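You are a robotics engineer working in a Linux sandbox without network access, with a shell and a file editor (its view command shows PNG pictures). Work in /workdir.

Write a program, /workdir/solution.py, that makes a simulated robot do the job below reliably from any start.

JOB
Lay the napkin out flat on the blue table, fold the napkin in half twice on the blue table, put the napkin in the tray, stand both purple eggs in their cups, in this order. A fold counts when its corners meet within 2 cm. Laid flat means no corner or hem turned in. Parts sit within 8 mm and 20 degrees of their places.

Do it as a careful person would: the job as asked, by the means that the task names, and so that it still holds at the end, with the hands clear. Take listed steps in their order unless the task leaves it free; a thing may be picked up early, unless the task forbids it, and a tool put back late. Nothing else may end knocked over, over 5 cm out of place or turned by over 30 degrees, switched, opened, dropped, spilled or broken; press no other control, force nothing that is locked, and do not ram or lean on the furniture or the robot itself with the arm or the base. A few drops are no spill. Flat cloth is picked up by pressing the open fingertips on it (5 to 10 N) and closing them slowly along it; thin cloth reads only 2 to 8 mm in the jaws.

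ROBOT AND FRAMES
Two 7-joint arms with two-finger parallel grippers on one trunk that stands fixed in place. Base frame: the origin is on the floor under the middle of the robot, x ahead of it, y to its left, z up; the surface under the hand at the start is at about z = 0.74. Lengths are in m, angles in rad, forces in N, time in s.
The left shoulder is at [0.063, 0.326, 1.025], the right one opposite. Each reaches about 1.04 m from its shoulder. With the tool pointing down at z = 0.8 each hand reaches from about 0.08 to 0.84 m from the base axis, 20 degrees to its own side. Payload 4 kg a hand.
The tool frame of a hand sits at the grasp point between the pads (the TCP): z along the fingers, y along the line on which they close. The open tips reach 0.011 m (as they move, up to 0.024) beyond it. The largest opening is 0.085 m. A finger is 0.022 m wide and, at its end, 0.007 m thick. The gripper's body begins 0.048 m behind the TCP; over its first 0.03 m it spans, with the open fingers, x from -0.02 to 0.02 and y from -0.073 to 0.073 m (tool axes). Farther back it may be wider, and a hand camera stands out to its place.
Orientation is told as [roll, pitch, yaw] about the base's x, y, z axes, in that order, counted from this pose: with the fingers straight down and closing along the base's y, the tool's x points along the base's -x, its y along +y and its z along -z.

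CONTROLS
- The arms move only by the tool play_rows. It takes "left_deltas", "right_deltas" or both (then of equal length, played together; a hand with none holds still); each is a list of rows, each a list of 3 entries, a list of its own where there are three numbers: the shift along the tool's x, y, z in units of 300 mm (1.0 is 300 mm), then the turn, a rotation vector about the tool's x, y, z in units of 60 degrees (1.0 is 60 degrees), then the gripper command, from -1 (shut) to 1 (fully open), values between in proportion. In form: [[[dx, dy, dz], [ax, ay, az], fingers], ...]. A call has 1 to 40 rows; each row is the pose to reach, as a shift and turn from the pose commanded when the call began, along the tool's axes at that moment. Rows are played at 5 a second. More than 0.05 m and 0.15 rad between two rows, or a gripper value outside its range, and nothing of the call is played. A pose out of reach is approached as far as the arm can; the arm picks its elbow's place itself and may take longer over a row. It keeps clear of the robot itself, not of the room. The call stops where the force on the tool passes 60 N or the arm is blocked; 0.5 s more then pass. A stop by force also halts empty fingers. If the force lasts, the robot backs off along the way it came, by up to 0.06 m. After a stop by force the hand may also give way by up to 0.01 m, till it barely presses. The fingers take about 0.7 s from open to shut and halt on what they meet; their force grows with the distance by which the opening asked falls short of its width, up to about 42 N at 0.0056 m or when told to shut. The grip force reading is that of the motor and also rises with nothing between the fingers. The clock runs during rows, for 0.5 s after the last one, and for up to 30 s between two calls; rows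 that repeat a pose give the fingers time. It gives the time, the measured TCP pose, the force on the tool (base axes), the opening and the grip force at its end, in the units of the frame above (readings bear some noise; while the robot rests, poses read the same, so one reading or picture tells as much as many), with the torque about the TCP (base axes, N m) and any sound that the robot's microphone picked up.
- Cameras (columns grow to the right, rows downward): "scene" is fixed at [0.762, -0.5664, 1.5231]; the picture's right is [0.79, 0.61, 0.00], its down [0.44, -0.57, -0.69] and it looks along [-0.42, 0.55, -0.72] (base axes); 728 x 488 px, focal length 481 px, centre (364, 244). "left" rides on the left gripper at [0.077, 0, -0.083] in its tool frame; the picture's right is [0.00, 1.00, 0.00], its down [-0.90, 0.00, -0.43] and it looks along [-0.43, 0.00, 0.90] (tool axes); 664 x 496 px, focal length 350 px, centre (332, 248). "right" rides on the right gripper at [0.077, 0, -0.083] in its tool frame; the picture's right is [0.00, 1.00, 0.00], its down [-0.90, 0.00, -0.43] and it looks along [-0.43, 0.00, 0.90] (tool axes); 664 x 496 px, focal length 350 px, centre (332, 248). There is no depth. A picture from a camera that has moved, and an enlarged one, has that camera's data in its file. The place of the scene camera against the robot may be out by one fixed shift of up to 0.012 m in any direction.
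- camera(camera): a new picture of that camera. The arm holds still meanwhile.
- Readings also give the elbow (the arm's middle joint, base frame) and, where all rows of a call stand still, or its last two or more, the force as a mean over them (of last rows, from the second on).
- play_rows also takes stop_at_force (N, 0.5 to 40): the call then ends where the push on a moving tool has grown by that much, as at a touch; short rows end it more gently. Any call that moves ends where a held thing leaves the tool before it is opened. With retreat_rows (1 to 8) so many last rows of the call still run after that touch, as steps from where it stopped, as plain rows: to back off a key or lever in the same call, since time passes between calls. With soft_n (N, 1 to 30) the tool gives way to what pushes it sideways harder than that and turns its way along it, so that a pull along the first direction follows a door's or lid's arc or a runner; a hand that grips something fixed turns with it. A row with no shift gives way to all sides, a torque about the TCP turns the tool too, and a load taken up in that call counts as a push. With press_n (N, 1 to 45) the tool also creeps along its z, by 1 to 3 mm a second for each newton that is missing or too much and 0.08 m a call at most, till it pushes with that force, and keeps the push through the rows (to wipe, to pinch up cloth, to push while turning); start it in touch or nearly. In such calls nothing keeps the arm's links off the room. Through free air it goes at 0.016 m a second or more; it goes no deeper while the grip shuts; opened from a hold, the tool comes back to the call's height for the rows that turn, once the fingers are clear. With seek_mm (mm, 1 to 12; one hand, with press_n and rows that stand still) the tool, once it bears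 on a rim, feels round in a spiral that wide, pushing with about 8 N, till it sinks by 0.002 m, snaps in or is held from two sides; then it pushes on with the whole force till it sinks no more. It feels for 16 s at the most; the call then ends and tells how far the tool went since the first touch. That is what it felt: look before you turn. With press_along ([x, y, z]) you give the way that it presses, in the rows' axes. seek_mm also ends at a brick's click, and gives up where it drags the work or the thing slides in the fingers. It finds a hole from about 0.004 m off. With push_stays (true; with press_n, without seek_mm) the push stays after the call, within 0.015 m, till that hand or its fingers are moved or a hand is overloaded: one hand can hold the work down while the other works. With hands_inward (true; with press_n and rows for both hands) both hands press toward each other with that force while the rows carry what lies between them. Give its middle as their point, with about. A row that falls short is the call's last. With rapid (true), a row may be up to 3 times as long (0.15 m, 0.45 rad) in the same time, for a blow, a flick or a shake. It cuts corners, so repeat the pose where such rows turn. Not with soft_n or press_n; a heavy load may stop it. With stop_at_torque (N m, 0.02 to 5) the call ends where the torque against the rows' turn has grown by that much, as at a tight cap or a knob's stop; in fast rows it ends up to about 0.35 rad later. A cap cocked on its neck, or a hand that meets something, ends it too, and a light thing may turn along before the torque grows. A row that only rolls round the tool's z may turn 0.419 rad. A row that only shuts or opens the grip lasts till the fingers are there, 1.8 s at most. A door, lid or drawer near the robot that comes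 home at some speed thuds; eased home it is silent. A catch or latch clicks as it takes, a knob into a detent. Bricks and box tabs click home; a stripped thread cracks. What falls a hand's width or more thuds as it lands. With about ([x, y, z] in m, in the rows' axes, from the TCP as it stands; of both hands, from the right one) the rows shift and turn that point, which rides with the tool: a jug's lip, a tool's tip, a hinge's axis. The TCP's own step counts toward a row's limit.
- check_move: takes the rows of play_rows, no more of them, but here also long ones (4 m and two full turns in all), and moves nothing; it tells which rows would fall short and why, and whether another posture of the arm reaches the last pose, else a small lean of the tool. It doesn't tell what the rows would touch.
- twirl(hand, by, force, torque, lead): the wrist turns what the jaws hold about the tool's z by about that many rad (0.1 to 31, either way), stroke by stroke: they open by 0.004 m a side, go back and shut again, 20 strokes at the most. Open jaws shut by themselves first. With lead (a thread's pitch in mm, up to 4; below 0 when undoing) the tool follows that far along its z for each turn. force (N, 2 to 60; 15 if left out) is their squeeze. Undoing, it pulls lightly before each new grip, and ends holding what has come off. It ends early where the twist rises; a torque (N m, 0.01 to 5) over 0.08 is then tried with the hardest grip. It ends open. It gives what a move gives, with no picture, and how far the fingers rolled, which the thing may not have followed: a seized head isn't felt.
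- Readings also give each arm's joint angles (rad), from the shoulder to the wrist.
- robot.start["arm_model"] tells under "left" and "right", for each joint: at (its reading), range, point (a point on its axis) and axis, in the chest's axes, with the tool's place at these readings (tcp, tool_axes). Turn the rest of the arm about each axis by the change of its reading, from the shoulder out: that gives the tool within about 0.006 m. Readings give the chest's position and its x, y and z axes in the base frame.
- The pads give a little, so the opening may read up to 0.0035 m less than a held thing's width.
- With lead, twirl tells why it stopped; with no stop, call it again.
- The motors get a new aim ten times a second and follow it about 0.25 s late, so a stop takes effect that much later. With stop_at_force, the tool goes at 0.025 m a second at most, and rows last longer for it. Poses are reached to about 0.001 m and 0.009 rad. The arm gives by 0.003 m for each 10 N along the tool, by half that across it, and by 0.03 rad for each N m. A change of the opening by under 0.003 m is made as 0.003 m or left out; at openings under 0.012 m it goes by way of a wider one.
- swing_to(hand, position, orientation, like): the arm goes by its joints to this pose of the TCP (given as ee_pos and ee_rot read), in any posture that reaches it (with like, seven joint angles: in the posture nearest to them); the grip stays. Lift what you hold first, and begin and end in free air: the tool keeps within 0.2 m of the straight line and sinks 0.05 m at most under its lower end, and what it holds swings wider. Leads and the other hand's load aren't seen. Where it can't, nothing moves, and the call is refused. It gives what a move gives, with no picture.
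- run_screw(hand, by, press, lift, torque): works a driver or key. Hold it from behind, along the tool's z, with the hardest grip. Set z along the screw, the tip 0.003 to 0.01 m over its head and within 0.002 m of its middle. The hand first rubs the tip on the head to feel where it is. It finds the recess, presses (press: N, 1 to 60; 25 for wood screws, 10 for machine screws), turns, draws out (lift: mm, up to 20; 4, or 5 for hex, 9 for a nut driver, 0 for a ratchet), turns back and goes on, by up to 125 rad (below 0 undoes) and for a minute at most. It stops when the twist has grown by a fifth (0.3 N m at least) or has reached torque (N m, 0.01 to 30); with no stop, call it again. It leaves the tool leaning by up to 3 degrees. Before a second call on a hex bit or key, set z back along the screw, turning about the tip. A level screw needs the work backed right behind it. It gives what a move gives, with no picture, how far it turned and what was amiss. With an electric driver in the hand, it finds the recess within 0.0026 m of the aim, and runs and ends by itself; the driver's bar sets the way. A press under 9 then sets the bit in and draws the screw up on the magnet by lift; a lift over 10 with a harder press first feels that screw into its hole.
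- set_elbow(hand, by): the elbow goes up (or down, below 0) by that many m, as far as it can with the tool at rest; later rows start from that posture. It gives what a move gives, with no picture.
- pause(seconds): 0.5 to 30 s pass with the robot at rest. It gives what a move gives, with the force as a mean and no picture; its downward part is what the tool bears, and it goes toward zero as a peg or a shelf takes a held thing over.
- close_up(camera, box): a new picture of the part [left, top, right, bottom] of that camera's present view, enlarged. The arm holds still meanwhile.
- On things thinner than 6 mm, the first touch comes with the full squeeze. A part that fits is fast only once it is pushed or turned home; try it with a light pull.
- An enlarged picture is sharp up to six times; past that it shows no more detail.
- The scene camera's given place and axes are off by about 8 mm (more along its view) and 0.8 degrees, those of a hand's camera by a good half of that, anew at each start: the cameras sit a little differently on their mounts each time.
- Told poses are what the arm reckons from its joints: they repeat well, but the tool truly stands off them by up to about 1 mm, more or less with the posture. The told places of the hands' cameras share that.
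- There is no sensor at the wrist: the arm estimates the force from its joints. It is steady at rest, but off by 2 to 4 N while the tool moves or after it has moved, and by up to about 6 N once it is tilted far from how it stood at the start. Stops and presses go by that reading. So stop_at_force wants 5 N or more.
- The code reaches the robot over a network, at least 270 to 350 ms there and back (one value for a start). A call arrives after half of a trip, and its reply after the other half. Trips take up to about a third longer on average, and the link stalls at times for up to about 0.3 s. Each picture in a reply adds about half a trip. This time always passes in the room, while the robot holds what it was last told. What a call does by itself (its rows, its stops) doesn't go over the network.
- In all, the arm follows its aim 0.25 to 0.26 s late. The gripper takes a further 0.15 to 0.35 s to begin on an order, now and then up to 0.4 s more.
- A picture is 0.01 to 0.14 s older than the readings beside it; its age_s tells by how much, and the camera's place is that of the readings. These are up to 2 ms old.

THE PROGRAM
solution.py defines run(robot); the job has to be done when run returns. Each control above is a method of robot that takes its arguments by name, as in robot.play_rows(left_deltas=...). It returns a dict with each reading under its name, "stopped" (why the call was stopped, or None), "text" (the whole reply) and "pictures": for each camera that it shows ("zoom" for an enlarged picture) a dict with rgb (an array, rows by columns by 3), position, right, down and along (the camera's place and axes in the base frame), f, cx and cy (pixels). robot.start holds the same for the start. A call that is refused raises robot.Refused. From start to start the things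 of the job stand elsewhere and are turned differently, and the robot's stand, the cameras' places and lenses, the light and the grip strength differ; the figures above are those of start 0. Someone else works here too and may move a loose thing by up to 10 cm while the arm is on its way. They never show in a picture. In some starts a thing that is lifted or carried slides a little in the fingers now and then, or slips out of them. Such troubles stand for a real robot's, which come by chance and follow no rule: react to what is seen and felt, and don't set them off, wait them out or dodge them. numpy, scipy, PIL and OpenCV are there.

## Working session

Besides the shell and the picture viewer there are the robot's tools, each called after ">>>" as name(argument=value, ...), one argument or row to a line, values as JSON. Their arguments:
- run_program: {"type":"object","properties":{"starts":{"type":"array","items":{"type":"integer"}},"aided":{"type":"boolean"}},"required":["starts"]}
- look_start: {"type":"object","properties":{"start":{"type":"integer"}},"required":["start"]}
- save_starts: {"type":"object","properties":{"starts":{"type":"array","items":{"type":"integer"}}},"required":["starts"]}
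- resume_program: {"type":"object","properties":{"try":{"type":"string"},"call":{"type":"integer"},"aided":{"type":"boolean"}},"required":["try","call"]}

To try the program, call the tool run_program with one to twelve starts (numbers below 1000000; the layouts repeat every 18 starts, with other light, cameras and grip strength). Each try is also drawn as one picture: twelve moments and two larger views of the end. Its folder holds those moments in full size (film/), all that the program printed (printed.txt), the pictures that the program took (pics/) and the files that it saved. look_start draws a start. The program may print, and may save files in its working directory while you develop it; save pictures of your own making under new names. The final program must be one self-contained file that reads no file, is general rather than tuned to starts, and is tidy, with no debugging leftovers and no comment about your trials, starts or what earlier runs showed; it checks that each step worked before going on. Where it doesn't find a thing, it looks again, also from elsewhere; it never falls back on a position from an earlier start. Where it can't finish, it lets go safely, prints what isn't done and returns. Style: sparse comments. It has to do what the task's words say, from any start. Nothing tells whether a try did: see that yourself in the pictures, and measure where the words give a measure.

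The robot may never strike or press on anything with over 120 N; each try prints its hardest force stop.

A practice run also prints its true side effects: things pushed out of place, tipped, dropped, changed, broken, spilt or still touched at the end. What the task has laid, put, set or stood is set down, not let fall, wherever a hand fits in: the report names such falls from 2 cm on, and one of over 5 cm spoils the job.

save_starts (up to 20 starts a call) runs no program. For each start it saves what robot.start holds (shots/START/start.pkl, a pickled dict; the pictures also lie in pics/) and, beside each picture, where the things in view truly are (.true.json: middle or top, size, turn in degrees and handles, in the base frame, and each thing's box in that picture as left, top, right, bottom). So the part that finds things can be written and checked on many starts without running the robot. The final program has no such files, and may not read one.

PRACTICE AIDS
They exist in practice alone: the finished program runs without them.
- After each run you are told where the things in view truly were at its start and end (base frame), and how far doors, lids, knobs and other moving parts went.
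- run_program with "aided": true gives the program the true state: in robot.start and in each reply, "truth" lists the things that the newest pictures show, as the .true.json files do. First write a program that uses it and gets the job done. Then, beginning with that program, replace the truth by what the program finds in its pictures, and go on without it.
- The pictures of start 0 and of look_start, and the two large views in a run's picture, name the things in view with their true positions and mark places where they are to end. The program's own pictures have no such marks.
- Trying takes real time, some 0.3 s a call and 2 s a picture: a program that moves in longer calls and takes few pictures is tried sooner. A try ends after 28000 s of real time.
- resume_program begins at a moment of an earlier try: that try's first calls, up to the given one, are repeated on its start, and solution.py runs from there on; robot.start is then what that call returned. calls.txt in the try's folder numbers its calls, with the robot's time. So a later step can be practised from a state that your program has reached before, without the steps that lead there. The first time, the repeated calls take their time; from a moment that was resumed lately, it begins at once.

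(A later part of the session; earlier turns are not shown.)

```bash
cd /workdir/dev; cat vis.py; cat egg.py
```

```text
def project(pic, pts):
    d = np.asarray(pts, float) - pic["position"]
    w = np.maximum(d @ pic["along"], 1e-6)
    return np.stack([d @ pic["right"] / w * pic["f"] + pic["cx"] - 0.5,
                     d @ pic["down"] / w * pic["f"] + pic["cy"] - 0.5], -1)


def onto(pic, uv, z):
    u, v = (np.asarray(uv, float) + 0.5 - [pic["cx"], pic["cy"]]).T / pic["f"]
    ray = np.multiply.outer(u, pic["right"]) + np.multiply.outer(v, pic["down"]) + pic["along"]
    return pic["position"][:2] + ray[..., :2] * (z - pic["position"][2]) / ray[..., 2:]


def corrected(pic, mount):
    told = np.stack([pic["right"], pic["down"], pic["along"]], 1)
    right, down, along = (told @ Rot.from_rotvec(mount[:3]).as_matrix()).T
    return dict(pic, position=pic["position"] + told @ mount[3:], right=right, down=down, along=along)


class Plan:
    """A hand camera's picture laid onto a level plane; rows run along x, columns along y."""

    def __init__(self, pic, lo, hi, z, res=0.001):
        self.lo, self.res = np.array(lo, float), res
        self.grid = np.stack(np.meshgrid(np.arange(lo[0], hi[0], res), np.arange(lo[1], hi[1], res), indexing="ij"), -1)
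        u, v = project(pic, np.insert(self.grid, 2, z, -1)).astype(np.float32).transpose(2, 0, 1)
        self.rgb = cv2.remap(pic["rgb"], u, v, cv2.INTER_LINEAR).astype(np.float32)
        rows, cols = pic["rgb"].shape[:2]
        fingers = np.interp(abs(u - pic["cx"]) / pic["f"], *FINGERS) if pic.get("open", True) else 0.05
        self.seen = (u > 0) & (v > 0) & (u < cols - 1) & (v < rows - 1) & ((v - pic["cy"]) / pic["f"] < fingers)
        r, _, b = cv2.GaussianBlur(self.rgb, (0, 0), 0.7).transpose(2, 0, 1)
        self.warm = (r - b) / (r + b + 8)

    def xy(self, rc):
        return self.lo + np.asarray(rc, float) * self.res

    def at(self, img, xy):
        rc = ((np.asarray(xy) - self.lo) / self.res).astype(np.float32).reshape(1, -1, 2)
        return cv2.remap(img.astype(np.float32), rc[..., 1], rc[..., 0], cv2.INTER_LINEAR).reshape(np.shape(xy)[:-1])

    def disc(self, across):
        n = int(across / self.res) | 1
        return cv2.getStructuringElement(cv2.MORPH_ELLIPSE, (n, n))

    def opened(self, mask, across):
        return cv2.morphologyEx(mask.astype(np.uint8), cv2.MORPH_OPEN, self.disc(across)) > 0

    def blobs(self, mask, least):
        n, labels, stats, _ = cv2.connectedComponentsWithStats(mask.astype(np.uint8))
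        return [labels == i for i in sorted(range(1, n), key=lambda i: -stats[i, 4]) if stats[i, 4] * self.res ** 2 > least]


def find_tray(pic):
    """Middle of the tray and the direction of its long side."""
    plan = Plan(pic, (0.1, -0.6), (0.9, 0.3), RIM, 0.002)
    wood = plan.seen & (plan.warm > 0.15) & (plan.rgb[..., 0] > 0.95 * plan.rgb[..., 1])
    pieces = plan.blobs(plan.opened(wood, 0.03), 0.001)
    for n in range(1, len(pieces) + 1):
        box = cv2.boxPoints(cv2.minAreaRect(plan.grid[np.any(pieces[:n], 0)].astype(np.float32))).astype(float)
        short, long = sorted((box[1] - box[0], box[2] - box[1]), key=np.linalg.norm)
        if dist([np.linalg.norm(long), np.linalg.norm(short)], TRAY) < 0.02:
            return box.mean(0), unit(long) * np.sign(long[0])
    return None


def find_rims(pic, near, within):
    """Middles of what look like cups' rims, the plainest first."""
    plan = Plan(pic, near - within - 0.07, near + within + 0.07, CUP_TOP)
    blue = np.log(cv2.GaussianBlur(plan.rgb[..., 2], (0, 0), 0.8) + 10)

    def ring(way, r):
        return np.roll(blue, tuple(np.rint(-way * r / plan.res).astype(int)), (0, 1))

    def exact(middle):
        radii = CUP_R + np.arange(-0.003, 0.003, 0.0001)
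        ridge = sum(w * plan.at(blue, middle + WAYS[:, None] * (radii + d)[:, None]) for w, d in ((2, 0), (-1, 0.003), (-1, -0.003)))
        rim = middle + WAYS * radii[ridge.argmax(1), None]
        return optimize.least_squares(lambda c: np.linalg.norm(rim - c[:2], axis=1) - c[2], [*middle, CUP_R],
                                      loss="soft_l1", f_scale=0.0003).x[:2]

    score = sum(np.clip(ring(w, CUP_R) - np.maximum(ring(w, CUP_R - 0.004), ring(w, CUP_R + 0.004)), -0.05, 0.1) for w in WAYS) / 32
    score[cv2.erode(plan.seen.astype(np.uint8), plan.disc(0.056), borderValue=0) == 0] = 0
    peaks = np.argwhere((score == ndimage.maximum_filter(score, 15)) & (score > 0.015))
    return [exact(plan.xy(p)) for p in sorted(peaks, key=lambda p: -score[tuple(p)])[:6]]


def find_cups(pic, near, within, eggs=()):
    """Middles of the two cups, the left one first; a cup may be hidden under one of the eggs."""
    places = find_rims(pic, near, within) + [egg[:2] for egg in eggs]
    pairs = (np.array([p, q]) for i, p in enumerate(places) for q in places[:i] if abs(dist(p, q) - CUP_GAP) < 0.006)
    return next((pair[np.argsort(-pair[:, 1])] for pair in pairs), None)


def calibrate(views):
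    """Mount errors of the hand cameras from views (hand, picture, the cups in it); also the cups and the misfit."""
    pixels = [project(pic, np.insert(cups, 2, CUP_TOP, 1)) for _, pic, cups in views]

    def misfit(x):
        mount, cups = dict(zip(HANDS, x[:12].reshape(2, 6))), x[12:].reshape(2, 2)
        off = [onto(corrected(pic, mount[h]), uv, CUP_TOP) - cups for (h, pic, _), uv in zip(views, pixels)]
        return np.concatenate([np.ravel([(d.mean(0) / 0.001, (d[0] - d[1]) / 0.0004) for d in off]),
                               x[:12] / np.tile([0.015] * 3 + [0.008] * 3, 2)])

    fit = optimize.least_squares(misfit, np.r_[np.zeros(12), views[-1][2].ravel()], loss="soft_l1", x_scale=0.01)
    return dict(zip(HANDS, fit.x[:12].reshape(2, 6))), fit.x[12:].reshape(2, 2), abs(fit.fun[:-12]).max()


def fit_line(pts):
    middle = pts.mean(0)
    _, s, axes = np.linalg.svd(pts - middle, full_matrices=False)
    return middle, axes[0], s[1] / math.sqrt(len(pts))


def begun_at(frame, way):
    """The anticlockwise corners, beginning at the side that faces that way."""
    return np.roll(frame, -min(range(4), key=lambda i: perp(unit(frame[i - 3] - frame[i])) @ way), 0)


KINDS = ((0, 0), (0, 1), (1, 0), (1, 1))
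Corner = namedtuple("Corner", "p a b kind match")


class Cloth:
    """The napkin's outline in a plan, anticlockwise, a point to the millimetre."""

    def __init__(self, plan, mask, known):
        self.plan, self.mask = plan, mask
        self.area = mask.sum() * plan.res ** 2
        self.middle = plan.grid[mask].mean(0)
        line = max(cv2.findContours(mask.astype(np.uint8), cv2.RETR_EXTERNAL, cv2.CHAIN_APPROX_NONE)[0], key=len)
        line = ndimage.gaussian_filter1d(plan.xy(line[:, 0, ::-1]), 1.0, axis=0, mode="wrap")
        line = np.vstack([line, line[:1]])
        run = np.r_[0, np.cumsum(np.linalg.norm(np.diff(line, axis=0), axis=1))]
        line = np.stack([np.interp(np.arange(0, run[-1], 0.001), run, k) for k in line.T], -1)
        self.line = line if cross(line, np.roll(line, -1, 0)).sum() > 0 else line[::-1]
        self.true = plan.at(cv2.erode(known.astype(np.uint8), plan.disc(0.008), borderValue=0), self.line) > 0.99
        self.whole = self.true.mean() > 0.995

    def index(self, p):
        return int(np.linalg.norm(self.line - p, axis=1).argmin())

    def gap(self, p):
        return dist(self.line[self.index(p)], p)

    def edge(self, p):
        """The place on the outline nearest to p, and the way inward from it."""
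        part = self.line.take(self.index(p) + np.arange(-13, 14), axis=0, mode="wrap")
        return part.mean(0), perp(unit(part[-8:].mean(0) - part[:8].mean(0)))

    def weave(self, places, a, b, n, kinds=KINDS):
        """Where among the places n by n checks start best: how well, there, and which of the first two stripes are yellow."""
        g = (np.arange(3 * n) + 0.5) / 3
        v = self.plan.at(self.plan.warm, places[:, None, None] + CHECK * (g[:, None, None] * a + g[:, None] * b)).reshape(len(places), -1)
        v -= v.mean(1, keepdims=True)
        models = [np.array([0, 0.33, 1])[((g.astype(int) + i) % 2)[:, None] + (g.astype(int) + j) % 2].ravel() for i, j in kinds]
        match = v @ np.array([unit(m - m.mean()) for m in models]).T / (np.linalg.norm(v, axis=1, keepdims=True) + 1e-9)
        i, k = np.unravel_index(match.argmax(), match.shape)
        return float(match[i, k]), places[i], kinds[k]

    def top_corner(self, centre, a, b):
        """Follows the top layer's checks from the napkin's centre out to its corner; None if they break off."""
        def near(mm):
            return np.mgrid[-mm:mm + 1, -mm:mm + 1].reshape(2, -1).T @ np.array([a, b]) / 1000

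        worst, p, (i, j) = self.weave(centre + (3 * CHECK - 0.002) * (a + b) + near(7), a, b, 2)
        self.chain = [worst]  #D
        for _ in range(7):
            match, p, (i, j) = self.weave(p + CHECK * (a + b) + near(3), a, b, 2, [(1 - i, 1 - j)])
            self.chain.append(match)  #D
            worst = min(worst, match)
        self.last = p + 2 * CHECK * (a + b)  #D
        return p + 2 * CHECK * (a + b) if worst > 0.6 else None

    def points(self):
        """The outline's pointed places, the likeliest true corners first."""
        c, n = self.line, len(self.line)
        a, b = np.roll(c, -14, 0) - c, np.roll(c, 14, 0) - c
        turn = np.arctan2(cross(a, b), (a * b).sum(1)) % (2 * PI)
        found = []
        for i in np.flatnonzero((turn == ndimage.minimum_filter1d(turn, 21, mode="wrap")) & (turn < 2.3)):
            sides = [(i + s * np.arange(3, 26)) % n for s in (1, -1)]
            (m, a, bend_a), (k, b, bend_b) = (fit_line(c[s]) for s in sides)
            a, b = a * np.sign(a @ (m - c[i])), b * np.sign(b @ (k - c[i]))
            if cross(a, b) > 0.5 and self.true[sides].all():
                p = m + a * cross(k - m, b) / cross(a, b)
                (small, _, kind), (large, _, same) = (max((self.weave(p[None], a * s, b * s, k) for s in (0.92, 1, 1.1)), key=lambda w: w[0]) for k in (2, 3))
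                kind, same = sum(kind), sum(same)
                faults = 0.6 * max(abs(a @ b) - 0.2, 0) + 200 * max(bend_a, bend_b, 0.0006) - 0.12 + 60 * max(dist(p, c[i]) - 0.003, 0)
                found.append(Corner(p, a, b, kind, 0.7 * small + 0.3 * large * (kind == same) - faults))
        return sorted(found, key=lambda k: -k.match)

    def frame(self):
        """The four corners of the outline's straight sides, anticlockwise."""
        box = cv2.boxPoints(cv2.minAreaRect(self.line.astype(np.float32))).astype(float)
        box = box if cross(box[1] - box[0], box[2] - box[1]) > 0 else box[::-1]
        sides = []
        for p, q in zip(box, np.roll(box, -1, 0)):
            along, depth = (self.line - p) @ unit(q - p), (self.line - p) @ perp(unit(q - p))
            part = self.line[(along > 0.03) & (along < dist(p, q) - 0.03) & (depth < 0.05)]
            part = part if len(part) > 20 else np.linspace(p, q)
            for _ in range(3):
                middle, way, _ = fit_line(part)
                part = part[(part - middle) @ perp(way) * np.sign(way @ (q - p)) < 0.005]
            sides.append((middle, way))
        return np.array([m + a * cross(k - m, b) / cross(a, b) for (m, a), (k, b) in zip(sides, sides[-1:] + sides)])

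    def flat(self, share, side, blunt, dent):
        """Whether it shows that share of a square, with no shorter side, no blunter corner and no deeper dent."""
        if self.area < share * SIDE ** 2:
            return False
        frame = self.frame()
        sides = np.roll(frame, -1, 0) - frame
        within = np.min([(self.line - p) @ perp(unit(s)) for p, s in zip(frame, sides)], 0)
        log("  square", float(self.area / SIDE ** 2), float(np.linalg.norm(sides, axis=1).min()), [round(1000 * self.gap(p)) for p in frame], float(within.max()))  #D
        return np.linalg.norm(sides, axis=1).min() > side and max(map(self.gap, frame)) < blunt and within.max() < dent

    def facing(self, way):
        return begun_at(self.frame(), way)

    def doubled(self, crease):
        """Whether it has about the shape of the napkin folded once, the crease facing that way."""
        f = self.facing(crease)
        sides = np.linalg.norm(np.roll(f, -1, 0) - f, axis=1)
        return abs(sides / (2, 1, 2, 1) - SIDE / 2).max() < 0.03 and perp(unit(f[0] - f[1])) @ crease > 0.9

    def folds(self, crease, least=0.163, most=0.196):
        """How often it is folded in half with the corners meeting, the first crease facing that way; None if not so."""
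        if not 0.2 < self.area / SIDE ** 2 < 0.56:
            return None
        f = self.facing(crease)
        sides, middle = np.linalg.norm(np.roll(f, -1, 0) - f, axis=1), (f[0] + f[1]) / 2
        if sides[0] > 0.26:
            count, sizes, quarters = 1, sides / (2, 1, 2, 1), [(middle, f[0], f[3]), (middle, f[1], f[2])]
        else:
            count, sizes, quarters = 2, sides, [(f[0], f[1], f[2])]
        across = unit(f[2] + f[3] - 2 * middle)
        tops = [(self.top_corner(centre, unit(end - centre), across), corner) for centre, end, corner in quarters]
        log("  folds", count, np.rint(sizes * 1000), [top is not None and round(1000 * dist(top, corner)) for top, corner in tops])  #D
        neat = least < sizes.min() and sizes.max() < most and all(top is not None and dist(top, corner) < 0.018 for top, corner in tops)
        return count if neat else None


def find_cloth(plan, known, near=None):
    """The checked cloth among the warm-coloured patches of the known part of the plan."""
    known = known & plan.seen
    if known.mean() < 0.1:
        return None
    table = np.percentile(plan.warm[known], 10)
    checks = abs(plan.warm - cv2.blur(plan.warm, plan.disc(0.03).shape)) > 0.08
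    yellow = (plan.rgb[..., 1] > 1.4 * plan.rgb[..., 2]) & (plan.rgb[..., 0] > plan.rgb[..., 1])
    blobs = plan.blobs(plan.opened(known & (plan.warm > table + 0.17), 0.003), 0.001)
    blobs = [b for b in blobs if checks[b].mean() > 0.2 and yellow[b].mean() > 0.08]
    if near is not None:
        blobs.sort(key=lambda b: np.linalg.norm(plan.grid[b] - near, axis=1).min())
    return Cloth(plan, ndimage.binary_fill_holes(blobs[0]), known) if blobs else None


def find_cloth_in_tray(pic, tray, way, hand=(0, 0)):
    """The napkin on the tray's floor, where its white and yellow checks differ from the wood, but for the part round the hand."""
    plan = Plan(pic, tray - 0.22, tray + 0.22, TRAY_FLOOR + 0.005)
    u, v = (plan.grid - tray) @ way, (plan.grid - tray) @ perp(way)
    floor = plan.seen & (abs(u) < TRAY[0] / 2 - 0.012) & (abs(v) < TRAY[1] / 2 - 0.012)
    yellow = plan.opened(floor & (plan.warm > np.median(plan.warm[floor]) + 0.15), 0.005)
    white = plan.opened(floor & (plan.warm < np.median(plan.warm[floor]) - 0.12), 0.005)
    white &= (u < 0.095) | (abs(v) > 0.07)
    checked = cv2.morphologyEx((yellow | white).astype(np.uint8), cv2.MORPH_CLOSE, np.ones((31, 31))) > 0
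    blobs = plan.blobs(checked & (np.linalg.norm(plan.grid - hand, axis=2) > 0.06), 0.01)
    if not blobs:
        return None
    hull = cv2.convexHull(cv2.findNonZero(blobs[0].astype(np.uint8)))
    return Cloth(plan, cv2.fillConvexPoly(np.zeros(floor.shape, np.uint8), hull, 1) > 0, floor)


Egg = namedtuple("Egg", "middle axis")


def find_eggs(pic, z=CUP_TOP):
    """For each egg its rough middle, taken to be that high, and its outline as the normals of planes that touch it."""
    r, g, b = cv2.GaussianBlur(pic["rgb"].astype(np.float32), (0, 0), 1.0).transpose(2, 0, 1)
    purple = cv2.morphologyEx((np.minimum(r, b) > 1.1 * g + 2).astype(np.uint8), cv2.MORPH_OPEN, np.ones((5, 5)))
    for line in cv2.findContours(purple, cv2.RETR_EXTERNAL, cv2.CHAIN_APPROX_NONE)[0]:
        extent = ((line[:, 0] + 0.5 - [pic["cx"], pic["cy"]]) @ WAYS.T).max(0) + 0.3
        normals = np.c_[WAYS, -extent / pic["f"]] @ np.array([pic["right"], pic["down"], pic["along"]])
        normals /= np.linalg.norm(normals, axis=1, keepdims=True)
        ray = np.linalg.lstsq(normals, np.full(len(WAYS), -0.023), rcond=None)[0]
        scale = (z - pic["position"][2]) / ray[2]
        if 0.7 < scale < 1.35:
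            yield pic["position"] + ray * scale, normals[normals[:, 2] > -0.25]


def fit_egg(views, near):
    """The egg, its axis toward the pointed end, that fits the views (camera's place, outline); None if none does."""
    if len(views) < 2:
        return None
    normals, offsets = np.vstack([n for _, n in views]), np.concatenate([n @ (eye - near) for eye, n in views])

    def misfit(x):
        u = normals @ unit(x[3:])
        bulge = np.sqrt(EGG_R ** 2 * (1 - u * u) + (EGG_L * u) ** 2) - EGG_POINT * u * (1 - u * u)
        return np.r_[normals @ x[:3] + 1000 * (bulge - offsets), np.linalg.norm(x[3:]) - 1]

    fits = [optimize.least_squares(misfit, [0, 0, 0, *axis], loss="soft_l1", f_scale=0.3)
            for axis in (UP, *map(v3, WAYS[::8]), *(unit(v3(way, 1)) for way in WAYS[4::8]))]
    best = min(fits, key=lambda fit: (fit.x[5] < -0.4, fit.cost))
    axis = unit(best.x[3:])
    log("  fit", len(views), near + best.x[:3] / 1000, axis, float(np.median(abs(best.fun))))  #D
    return Egg(near + best.x[:3] / 1000, axis) if np.median(abs(best.fun)) < 1 else None


EGG_OPEN, EGG_SHUT = 0.062, 0.038
# The hand as boxes: spans along the tool's x and y, and back from the fingertips.
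HAND_BOXES = (((-0.011, 0.011), (0.031, 0.039), (0.003, 0.04)), ((-0.014, 0.014), (0.031, 0.06), (0.04, 0.07)),
              ((-0.02, 0.02), (0.0, 0.07), (0.072, 0.11)), ((-0.054, 0.1), (0.0, 0.02), (0.1, 0.14)),
              ((-0.046, 0.1), (0.0, 0.046), (0.14, 0.18)), ((-0.046, 0.046), (0.0, 0.046), (0.18, 0.38)))
HAND_POINTS = np.array([(x, s * y, -z) for box in HAND_BOXES for s in (1, -1)
                        for x, y, z in itertools.product(*(np.linspace(a, b, 2 + int((b - a) / 0.014)) for a, b in box))])


class Relief:
    """The heights of what stands on the table, from points on its tops, with sloping flanks for a margin."""

    def __init__(self, tops, res=0.002):
        self.res, self.lo, self.size = res, tops.min(0)[:2] - 0.03, ((np.ptp(tops, axis=0)[:2] + 0.06) / res).astype(int)
        heights = np.full(self.size, TABLE)
        np.maximum.at(heights, self.cells(tops), tops[:, 2])
        self.heights = ndimage.grey_dilation(heights, structure=-5 * res * np.maximum(np.hypot(*np.mgrid[-8:9, -8:9]) - 1.5, 0))

    def cells(self, points):
        return tuple(np.clip(np.rint((points[:, :2] - self.lo) / self.res).astype(int), 0, self.size - 1).T)

    def gap(self, points):
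        return (points[:, 2] - self.heights[self.cells(points)]).min()


def ease(p, relief):
    """How well the right hand can take this pose, by its reach, its wrist's bend and twist and its room; below zero it cannot."""
    arm, rot = p.wrist - SHOULDER["right"], p.rot
    reach = np.linalg.norm(arm)
    if not 0.29 < reach < REACH:
        return -9
    dip = math.acos((reach ** 2 + FOREARM ** 2 - UPPER_ARM ** 2) / (2 * reach * FOREARM))
    x, y, z = Rot.from_rotvec(dip * v3(perp(unit(arm[:2])))).apply(arm / reach) @ rot
    bend, twist, gap = math.acos(z), math.atan2(y, x), relief.gap(p.tip + HAND_POINTS @ rot.T)
    if not (0.45 < bend < 1.9 and abs(twist) < 2.45 and gap > 0.001):
        return -9
    return (3 + 50 * min(gap, 0.012) - 2 * abs(reach - 0.55) - 0.5 * (bend - 1.25) ** 2 - 0.1 * twist ** 2
            - 0.6 * p.lean @ p.lean - abs(rot[2, 1]))


def egg_grips(egg, pitch, width, level=0.25):
    """Poses that close across the egg's axis, with the fingers at that angle to it."""
    side = unit(np.cross(UP, egg.axis) + (0, 1e-6, 0))
    frame = np.stack([np.cross(side, egg.axis), side, egg.axis], 1)
    for rot in frame @ Rot.from_euler("ZY", [(angle(w), pitch) for w in WAYS]).as_matrix() @ FLIP:
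        if rot[2, 2] < -0.66 and abs(rot[2, 1]) < level:
            p = pose_of(egg.middle + 0.008 * rot[:, 2], rot, width)
            yield p.but(yaw=fit_yaw("right", p.tip, p.yaw, 0, 2 * PI))


def ways_to_cup(egg, cup, relief):
    """Pairs of a grip and a pose at the cup, each with its worth; a lying egg may be left aslant there, to be taken anew."""
    goals = [(0, Egg(v3(cup, SEAT), UP))]
    if egg.axis[2] < 0.5:
        goals += [(2 * tilt, Egg(v3(cup + 0.003 * way, SEAT - 0.001), v3(way * math.sin(tilt), math.cos(tilt))))
                  for tilt in (0.8, 1.05) for way in WAYS[::2]]
    for pitch in np.arange(-7, 8) * PI / 12:
        grips = [(ease(p, relief), p) for p in egg_grips(egg, pitch, EGG_OPEN)]
        ends = [(ease(p, relief) - cost, p) for cost, goal in goals for p in egg_grips(goal, pitch, EGG_SHUT, 0.01)] if grips else []
        for (a, grip), (b, end) in itertools.product(grips, ends):
            if min(a, b) > -5:
                yield a + b - 0.1 * abs(end.yaw - grip.yaw), grip, end
```

```bash
cd /workdir/dev; cat dbg.py; cat m8.py; cat m6.py; cat build.sh; cat fp.sh sm.sh; cat t22.py t24.py; diff job_v68.py job.py | head -300
```

```text
VAR, SID = {}, [0]
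RES = "0"


def report(tag, A, cloth, k=None):
    T = nap(A.seen)
    c = np.array(T["own_corners"]) if T else np.zeros((4, 3))
    out = []
    for q in (cloth.points() if cloth else []):
        j = int(np.argmin(np.linalg.norm(c[:, :2] - q.p, axis=1)))
        if (q.match > 0.55 or dist(c[j, :2], q.p) < 0.008) and (k is None or dist(k.p, q.p) < 0.03):
            d = np.round((q.p - c[j, :2]) * 1000).astype(int)
            out.append(f"c{j}k{q.kind}:{q.match:.2f}({d[0]},{d[1]})")
    if tag == "close":
        return log("  close", *out)
    log(tag, A.reply["time"], T and T["lies_open"], "top", T and T["top_z"], [round(dist(c[i], c[i - 1]) * 1000) for i in range(4)], "z", np.round((c[:, 2] - TABLE) * 1000).astype(int),
        cloth and f"area {cloth.area / SIDE ** 2:.3f} {'' if cloth.whole else 'CUT'}", *out)


def run(robot):
    import traceback, pickle
    try:
        main(robot)
    except Exception:
        log("CRASH", traceback.format_exc())
    pickle.dump(DUMP, open("dump.pkl", "wb"))


def gaps(tag, A):
    T = nap(A.seen)
    if T:
        c = np.array(T["own_corners"])
        d = sorted(round(dist(p, q) * 1000) for p, q in itertools.combinations(c, 2))
        log(tag, A.reply["time"], "open", T["lies_open"], "gap", d[:2] if T["lies_open"] > 0.38 else d[-1])


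REF = []


def corners(tag, A, shoot=False, cam="left"):
    if shoot:
        TAG[0] = tag
        A.shot(cam)
    T = nap(A.seen)
    if T:
        c = np.array(T["own_corners"])
        q = np.stack([(c[:, :2] - REF[0]) @ REF[1], (c[:, :2] - REF[0]) @ REF[2], c[:, 2] - TABLE], 1)
        log("  @" + tag, str(np.round(q * 1000).astype(int).tolist()).replace(" ", ""), round(1000 * max(dist(p, q) for p in c for q in c)),
            round(1000 * max(dist(p[:2], q[:2]) for p in c for q in c)), [A.width(h) for h in HANDS if A.width(h) < 0.02])


def egg_truth(A):
    return [(t["centre"], t["yaw"], t["tilt"]) for t in A.seen.get("truth", []) if t["name"] == "purple egg"]


def hung(tag, A, along, origin=None, cam="left"):
    TAG[0] = tag
    A.shot(cam)
    T = nap(A.seen)
    if T:
        c = np.array(T["own_corners"])
        o = np.mean([A.at[h].tip[:2] for h in HANDS], 0) if origin is None else origin
        q = np.stack([(c[:, :2] - o) @ along, (c[:, :2] - o) @ perp(along), c[:, 2] - TABLE], 1)
        log("  @" + tag, str(np.round(q * 1000).astype(int).tolist()).replace(" ", ""), [A.width(h) for h in HANDS if A.width(h) < 0.02])


def placed(A, cloth, tray):
    T, tr = nap(A.seen), next((t for t in A.seen.get("truth", []) if "tray" in t["name"]), None)
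    if cloth and T and tr:
        c = np.array((tr.get("centre") or tr.get("top") or tr["top_centre"])[:2])
        C = np.array(T["own_corners"])
        log("TRAY", A.reply["time"], "gap", round(1000 * max(dist(p, q) for p in C for q in C)), "open", T["lies_open"], "true off", np.rint((np.array(T["centre"][:2]) - c) * 1000), "seen", np.rint((cloth.middle - tray) * 1000))


def resumed(robot):
    J = Job(robot); A = J.arms
    t = min(CAL, key=lambda t: abs(t - robot.start["time"]))
    log("resumed", robot.start["time"], t)
    l, r, J.cups, J.tray, J.tray_way = map(np.array, CAL[t])
    A.mount, J.edge = {"left": l, "right": r}, J.tray[0] - 0.195
    J.site = np.array([max(J.edge + 0.04, 0.31) + SIDE / 2, J.tray[1] + 0.38])
    return J, A


def stag(tag, A, inward, cam="right"):
    """corners relative to the lowest-index bottom layer, in layer order by the first look"""
    TAG[0] = tag
    A.shot(cam)
    T = nap(A.seen)
    if T:
        c = np.array(T["own_corners"])
        o = c[np.argmin(c[:, 2])] if not VAR.get("o") else c[VAR["o"][0]]
        VAR.setdefault("o", [int(np.argmin(c[:, 2]))])
        q = np.stack([(c - o)[:, :2] @ inward, (c - o)[:, :2] @ perp(inward), c[:, 2] - o[2]], 1)
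        log("  @" + tag, str(np.round(q * 1000).astype(int).tolist()).replace(" ", ""), round(1000 * max(dist(p, q) for p in c for q in c)), [A.width(h) for h in HANDS if A.width(h) < 0.02])




P = {}


def held_off(A, off):
    T, tr = nap(A.seen), next((t for t in A.seen.get("truth", []) if "tray" in t["name"]), None)
    if T and tr:
        c = np.array((tr.get("centre") or tr.get("top") or tr["top_centre"])[:2])
        C = np.array(T["own_corners"])
        log("  @held", "gap", round(1000 * max(dist(p, q) for p in C for q in C)), "true", np.rint((np.array(T["centre"][:2]) - c) * 1000), "seen", np.rint(-off * 1000), "yaw", T.get("yaw"))
    else:
        log("  @held seen", np.rint(-off * 1000))


MARK = {}


def mark(A, origin, along, pairs):
    T = nap(A.seen)
    MARK.clear()
    if T:
        c = np.array(T["own_corners"])
        a = (c[:, :2] - origin) @ along
        moving, fixed = [i for i in range(4) if a[i] < -0.17], [i for i in range(4) if a[i] >= -0.17]
        if pairs:
            moving.sort(key=lambda i: -c[i, 1]); fixed.sort(key=lambda i: -c[i, 1])
        else:
            moving.sort(key=lambda i: -c[i, 2]); fixed.sort(key=lambda i: c[i, 2]); fixed = fixed[:1] * 2 + fixed[1:]
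        MARK.update(c=c, along=along, moving=moving, fixed=fixed)


def pair(tag, A, shoot=False, cam="left"):
    if shoot:
        TAG[0] = tag
        A.shot(cam)
    T = nap(A.seen)
    if T and MARK:
        c, al = np.array(T["own_corners"]), MARK["along"]
        M = np.array([v3(al), v3(perp(al)), UP])
        f = lambda v: str(np.rint(M @ v * 1000).astype(int).tolist()).replace(" ", "")
        log("  @" + tag, *[f(c[i] - c[j]) for i, j in zip(MARK["moving"], MARK["fixed"])], "B", *[f(c[j] - MARK["c"][j]) for j in MARK["fixed"][-2:]], [A.width(h) for h in HANDS if A.width(h) < 0.02])


def main(robot):
    J, A, sid = known(robot)
    VAR.update(limit=330, accept=1)
    VAR["one"] = [dict(wipe=1, bite=0.038), dict(wipe=1, bite=0.031), dict(wipe=0, bite=0.038)][sid % 3]
    VAR["two"] = dict(wipe=sid % 2, bite=0.038)
    J.into_tray()


def main(robot):
    J = Job(robot); A = J.arms
    J.survey()
    VAR.update(limit=620, accept=1)
    flatten = J.flatten

    def first():
        J.flatten = flatten
        square = flatten()
        VAR["redo"] = A.reply["time"] < 215
        return square

    J.flatten = first
    J.into_tray()
    if A.reply["time"] < 420:
        J.stand_eggs()
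        log("DONE", A.reply["time"])
#!/bin/bash
cd /workdir/dev; cat core.py vis.py egg.py job.py job2.py ids.py times.py cal30.py dbg.py $1 > ../solution.py; python -m pyflakes ../solution.py 2>/dev/null; python -c "import ast;ast.parse(open('../solution.py').read())"
python undef.py ../solution.py
#!/bin/bash
for r in "$@"; do echo "== $(basename $r)"; awk '/^VARIANT|^REDO/{s=1} /^CYCLE/{s=0; printf "%s ", $2} /^SLIDE/{printf "slide %d %d ", $2*1000, $3*1000} s||/^  folds|!|Error|^TRAY/{print}' $r/log.txt | grep -E "${F:-VARIANT|@(carried|swept|pressed|nudged)|FOLD|folds|missed|lost|!|Error|pinch|TRAY|REDO}" | sed -E "s/ \[\]//; s/'limit': [0-9]+, //; s/\('(l|r)[a-z]+', \[([^]]*)\], [0-9.]+, /(\1 \2 /g; s/-?0\.0,/0,/g; s/ \[0(, 0)?(\.0)?\]$//; s/'//g; s/VARIANT//" | cut -c1-120; done
#!/bin/bash
# one-line story of each run
for r in "$@"; do echo "== $(basename $r) $(grep -E "^(CYCLE|FOLD|REDO|TRAY|DONE|  folds|  lost|.*GiveUp:|.*Error)" $r/log.txt | sed -E 's/^CYCLE (\S+).*/\1/; s/^FOLD ([0-9]+)\S* open (\S+) gap /| F@\1 \2 /; s/^  folds /v/; s/^TRAY ([0-9]+)\S* /| TRAY@\1 /; s/\.0\b//g; s/, /,/g; s/ +/ /g; s/true off/t/; s/open //; s/^REDO.*/| REDO/' | tr '\n' ' ')"; done
import sys; sys.path.insert(0,'/workdir/dev')
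from dv import *
T=[]
for r in sys.argv[1:]:
    P=list(pics(r)); k=next(i for i,d in enumerate(P) if d['tag']=='lifted')
    T.append(tile(P[k-1],0.5,300))
    for d in P[k:k+5]:
        if d['tag'] in('carried','opened','swept'): T.append(cv2.resize(rgb(d)['rgb'],(400,300)))
    T.append(tile(next(d for d in P[k:] if d['tag']=='folded'),0.5,300))
rows=[np.hstack(T[i:i+5]) for i in range(0,len(T),5)]
Image.fromarray(np.vstack(rows)).save('/workdir/w/m.png')
import sys; sys.path.insert(0,'/workdir/dev')
from dv import *
T=[]
for r in sys.argv[1:]:
    P=list(pics(r)); k=next((i for i,d in enumerate(P) if d['tag']=='carried'),None)
    if k is None: continue
    F=[d for d in P[k:] if d['tag']=='folded']
    T.append(tile(P[k-1],0.45,310)); T.append(tile(F[0],0.45,310))
    G=[d for d in F if d['nap']['lies_open']<0.3]
    T.append(tile(G[0],0.3,310) if G else T[-1]*0)
sheet(T,6)
15c15
< SLANT = 1.0
---
> FAR = np.array([1.0, 0.0])
265c265
<     def sweep(self, starts, way):
---
>     def sweep(self, starts, way, tilt=0.03):
268c268
<         starts = {h: p.but(lean=p.lean - 0.03 * way) for h, p in starts.items()}
---
>         starts = {h: p.but(lean=p.lean - tilt * way) for h, p in starts.items()}
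272c272
<         self.let_go()
---
>         self.let_go(starts)
337a338,361
>     def slide(self, cloth):
>         """Draws the flat napkin under two fingertips to where both hands reach its far hem and the tray is clear; tells whether it did."""
>         A = self.arms
>         goal = np.array([max(self.edge + 0.02, 0.31) + SIDE / 2, self.site[1] - 0.015])
>         f = begun_at(cloth.frame(), FAR)
>         dx, dy = goal - f.mean(0)
>         far = {h: grip_at(h, p, -FAR).pose for h, p in (("left", f[1]), ("right", f[0] + (0, INSET)))}
>         if dx < 0.02 and abs(dy) < 0.025 and all(abs(p.lean[0]) < 0.005 and abs(p.lean[1]) < 0.4 for p in far.values()) or dist(goal, f.mean(0)) < 0.008:
>             return False
>         ends = dict(zip(HANDS, f[1::-1] if dx > 0.01 else f[2:]))
>         starts = {h: p + 0.1 * (cloth.middle - p) * 2 for h, p in ends.items()}
>         hem = unit(starts["left"] - starts["right"])
> 
>         def at(z, part):
>             spin = Rot.from_rotvec(UP * (PI / 2 - angle(hem)) * part / 2)
>             return {h: on_table(h, pose(spin.apply(v3(p - f.mean(0))) + v3(f.mean(0) + part * np.array([dx, dy]), TABLE + z),
>                                         fit_yaw(h, p, PI) + (PI / 2 - angle(hem)) * part / 2, 0)) for h, p in starts.items()}
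> 
>         log("SLIDE", dx, dy, PI / 2 - angle(hem))  #D
>         A.travel(at(0.03, 0), (at(0.004, 0), 0.012), height=0.79)
>         A.go((at(0.004, 0), 1, 5), (at(0.004, 1), 0.006), press_n=5)
>         A.go({h: A.at[h].back(0.05) for h in HANDS})
>         return True
> 
350a375,377
>                 if self.slide(cloth):
>                     TAG[0] = "slid"  #D
>                     cloth = self.overview()
378,415c405,406
<     def fold_once(self, square):
<         """Lifts the napkin by its middle line, so that it hangs doubled, and lays it down aslant with the hems trailing."""
<         A = self.arms
<         left = max(range(4), key=lambda i: square[i][1] + square[i - 1][1])
<         grips, half = {}, VAR["rows"] * CHECK + 0.001
<         more = (2 - VAR["rows"]) * 0.012
<         for h, i in (("left", left), ("right", left - 2)):
<             hem, along = (square[i] + square[i - 1]) / 2, unit(square[i] - square[i - 1])
<             grips[h] = grip_at(h, hem + 0.018 * perp(along) + (0.0015, 0), along, (-half, half), heading(angle(along) + SLANT))
<         if not self.pinch(grips, [(w, w, 0) for w in (0, 0.001, 0.002)], most=0.0055, step=0.004, press=9):
<             return self.let_go()
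<         held, trail = dict(A.at), heading(SLANT)
<         VAR.get("film") and hung("pinched", A, np.array([1.0, 0]))  #D
<         start, turn = np.mean([p.tip[:2] for p in held.values()], 0), PI / 2 + SLANT - angle(held["left"].tip - held["right"].tip)
<         goal = self.site + (0.02, -0.02) - trail * (0.064 + more / 2)
<         # The left hand has to reach the far end upright for the second fold.
<         goal[0] -= np.clip(dist(goal + (0.19, 0), SHOULDER["left"][:2]) - 0.675, 0, 0.022)
<         over = goal + trail * 0.25
< 
<         def at(middle, z, part=1.0):
<             spin = Rot.from_rotvec(UP * turn * part)
<             return {h: reachable(h, pose(spin.apply(p.tip - v3(start, TABLE)) * (0.993, 0.993, 1) + v3(middle, TABLE + z), p.yaw + turn * part, 0))
<                     for h, p in held.items()}
< 
<         swing = [(at(start + (over - start) * t, 0.189 + more, t), 0.025) for t in (0, 0.25, 0.5, 0.75, 1)]
<         if self.carry((at(start, 0.03, 0), 0.01)) and self.carry(*swing, (at(over, 0.174 + more), 1, 2), (at(over, 0.174 + more), 1, 6)):
<             VAR.get("film") and hung("hung", A, trail)  #D
<             log("  hung", [A.width(h) for h in HANDS])  #D
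<             # A brisk start makes the hems land trailing rather than tucked under.
<             A.play([at(goal + trail * d, z) for d, z in ((0.15, 0.146 + more), (0.07, 0.09 + more * 0.6), (0.035, 0.045), (0.02, 0.025), (0, 0.01))], rapid=True)
<             if not A.reply["stopped"]:
<                 VAR.get("film") and hung("landed", A, trail)  #D
<                 now = {h: A.at[h].but(width=0.03) for h in HANDS}
<                 A.play([now] * 4 + between(now, {h: p.moved(v3(-trail * 0.04)) for h, p in now.items()}, 0.015))
<         self.let_go()
< 
<     def fold_twice(self, frame, within):
<         """Turns the far end of the doubled napkin over onto its near end, the left hand that far within the open side."""
---
>     def flip(self, starts, goals, least):
>         """Takes the hem at the starts over to the goals on the opposite hem; tells whether it got there."""
417,438c408,419
<         ends, goals = {"left": frame[2], "right": frame[1]}, {"left": frame[3], "right": frame[0]}
<         along = unit(goals["left"] - ends["left"])
<         across = -perp(along)
<         inset, lean = {"left": within, "right": -0.016}, {"left": 0.16, "right": -0.36}
<         REF[:] = goals["left"], along, across  #D
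<         corners("start", A)  #D
< 
<         def at(h, p, z, width=0.0, tilt=0.0):
<             tip = v3(p - across * inset[h], TABLE + z)
<             q = grounded(reachable(h, pose(tip, fit_yaw(h, p, angle(across) + PI, 0, 2 * PI), width, across * lean[h])))
<             return q.but(lean=q.lean - along * tilt)
< 
<         def over(t, z):
<             return {h: at(h, ends[h] + along * 0.038 + (goals[h] - ends[h] + 0.0095 * across - 0.068 * along) * t, z) for h in HANDS}
< 
<         def both_layers():
<             log("  widths", [A.width(h) for h in HANDS])  #D
<             return A.width("left") > 0.0022
< 
<         grips = {h: Grip(at(h, ends[h] + along * 0.0165, 0.001, 0.043, 0.05), along, 0) for h in HANDS}
<         if not (self.pinch(grips, [(0, 0, 1)], {"left": 0.0022, "right": HELD})
<                 and self.carry((over(0.08, 0.04), 0.025), (over(0.2, 0.08), 0.025), (over(0.2, 0.08), 1, 2)) and both_layers()):
---
>         along = unit(sum(goals.values()) - sum(starts.values()))
>         bite = VAR.get("bite", 0.038)
>         grips = {h: grip_at(h, p, along, (-0.005, bite)) for h, p in starts.items()}
> 
>         def over(t, z, more=0.0, width=0.0):
>             shifts = {h: along * ((bite + 0.005) / 2 + more) + (goals[h] - starts[h] - (2 * bite - 0.008) * along) * t for h in starts}
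>             return {h: reachable(h, g.pose.moved(v3(shifts[h], z - 0.001)).but(width=width)) for h, g in grips.items()}
> 
>         tilted = {h: g._replace(pose=g.pose.but(lean=g.pose.lean - 0.05 * along)) for h, g in grips.items()}
>         if not (self.pinch(tilted, [(0, 0, 1)], least) and self.carry((over(0.08, 0.04), 0.025), (over(0.2, 0.08), 0.025), (over(0.2, 0.08), 1, 2))
>                 and all(A.width(h) > least[h] for h in starts)):
>             log("  missed", [A.width(h) for h in starts])  #D
440,442c421,423
<             self.stroke({h: -along for h in HANDS}, 0.06)
<             return self.let_go()
<         corners("lifted", A, True)  #D
---
>             self.stroke({h: -along for h in starts}, 0.06)
>             self.let_go(starts)
>             return False
445,459c426,471
<             return self.let_go()
<         corners("carried", A, True)  #D
<         A.play([{h: A.at[h].but(width=OPEN) for h in HANDS}] * 3)
<         corners("opened", A, True)  #D
<         self.sweep({h: at(h, goals[h] - along * 0.06, 0.004) for h in HANDS}, along)
<         corners("swept", A, True)  #D
< 
<         def on_corner(d, z):
<             return {"left": at("left", goals["left"] - along * d + across * (within - d), z)}
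< 
<         A.go({"right": self.rest("right")})
<         A.go(on_corner(0.05, 0.05), (on_corner(0.04, 0.018), 0.015), (on_corner(0.016, 0.012), 0.008))
<         A.play([{"left": A.at["left"]}] * 6, press_n=6)
<         A.go({"left": A.at["left"].back(0.06).but(width=OPEN)})
<         corners("pressed", A, True)  #D
---
>             self.let_go(starts)
>             return False
>         pair("carried", A, True)  #D
>         if VAR["wipe"]:
>             # The rear finger pushes over the hem that stood in the jaws.
>             A.go((over(1, 0.01, 0, 0.022), 1, 1), (over(1, 0.009, 0, 0.022), 1, 3), (over(1, 0.008, bite + 0.003, 0.022), 0.007))
>             pair("opened", A, True)  #D
>             A.go((over(1, 0.008, bite - 0.009, 0.022), 0.007))
>             A.play([{h: A.at[h] for h in starts}] * 5, press_n=6)
>             self.let_go(starts, 0)
>         else:
>             A.play([{h: A.at[h].but(width=OPEN) for h in starts}] * 3)
>             pair("opened", A, True)  #D
>             self.sweep({h: on_table(h, pose(v3(goals[h] - along * 0.06, TABLE + 0.004), g.pose.yaw, 0)) for h, g in grips.items()}, along, 0.1)
>         pair("swept", A, True)  #D
>         return True
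> 
>     def press_down(self, corners, inward, z):
>         """Slides the shut fingers out over the corners, just above them, and presses them down."""
>         A = self.arms
> 
>         def at(within, up):
>             return {h: on_table(h, pose(v3(p + inward[h] * within, TABLE + z + up), fit_yaw(h, p, angle(inward[h]) + PI / 2), 0)) for h, p in corners.items()}
> 
>         A.travel(at(0.08, 0.035), (at(0.07, 0.003), 0.012), (at(0.02, 0), 0.008), height=0.79)
>         A.play([{h: A.at[h] for h in corners}] * 5, press_n=6)
>         A.go({h: A.at[h].back(0.05) for h in corners})
>         pair("pressed", A, True)  #D
> 
>     def fold_once(self, square):
>         """Turns the far half over onto the near half."""
>         f = begun_at(square, FAR)
>         hem = unit(f[1] - f[0])
>         mark(self.arms, f[3], unit(f[3] - f[0]), [(f[0], f[3]), (f[1], f[2])])  #D
>         inset = min((0.06, 0.045, 0.03), key=lambda d: max(awkward(grip_at("right", f[0] + d * hem, -FAR).pose), 0.4))
>         starts, goals = ({"left": p - 0.06 * hem, "right": q + inset * hem} for p, q in (f[1::-1], f[2:]))
>         if self.flip(starts, goals, dict.fromkeys(HANDS, HELD)):
>             self.press_down({"left": f[2], "right": f[3]}, {"left": unit(f[0] - f[2]), "right": unit(f[1] - f[3])}, 0.008)
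> 
>     def fold_twice(self, f, within):
>         """Turns the right end of the doubled napkin over onto its left end, held that far within the open side."""
>         self.arms.travel({"right": self.rest("right")})
>         across = unit(f[0] + f[1] - f[2] - f[3])
>         mark(self.arms, f[2], unit(f[2] - f[3]), None)  #D
>         if self.flip({"left": f[3] + within * across}, {"left": f[2] + within * across}, {"left": 0.0022}):
>             self.press_down({"left": f[2]}, {"left": unit(across + unit(f[3] - f[2]))}, 0.012)
466c478
<         return cloth.folds(-heading(SLANT)), cloth
---
>         return cloth.folds(FAR), cloth
470c482
<         frame = cloth.facing(-heading(SLANT))
---
>         frame = cloth.facing(FAR)
473,474c485,486
<         for h, corner in zip(HANDS, frame[:1:-1]):
<             point = corner - SIGN[h] * INSET * along
---
>         for h, corner in zip(HANDS, frame[2:]):
>             point = corner + SIGN[h] * INSET * along
478c490
<             grips[h] = grip_at(h, point, inward, (depth - 0.001, depth + 2 * CHECK + 0.001), -outward(h, holds[h], 1))
---
>             grips[h] = grip_at(h, point, inward, (depth - 0.001, depth + 2 * CHECK + 0.001), -outward(h, holds[h], -1))
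481c493
<             self.spread(holds, grips, SIDE - 2 * INSET - 0.005, 1, True, 0.021)
---
>             self.spread(holds, grips, SIDE - 2 * INSET - 0.005, -1, True, 0.021)
488c500
<         corner = cloth.line[np.argmax(cloth.line @ heading(2.0))]
---
>         corner = cloth.line[np.argmax(cloth.line @ heading(2.36))]
503c515
<         if cloth.area < 0.6 * SIDE ** 2 and not (cloth.doubled(-heading(SLANT)) and self.open_up(cloth)):
---
>         if cloth.area < 0.6 * SIDE ** 2 and not (cloth.doubled(FAR) and self.open_up(cloth)):
510a523,524
>                 VAR.update(VAR["one"])  #D
>                 log("VARIANT", VAR["one"])  #D
515c529
<             for within in (0.058, 0.04, 0.064):
---
>             for within in (0.075, 0.055, 0.09):
517c531,533
<                     self.fold_twice(cloth.facing(-heading(SLANT)), within)
---
>                     VAR.update(VAR["two"])  #D
>                     log("VARIANT", VAR["two"])  #D
>                     self.fold_twice(cloth.facing(FAR), within)
```

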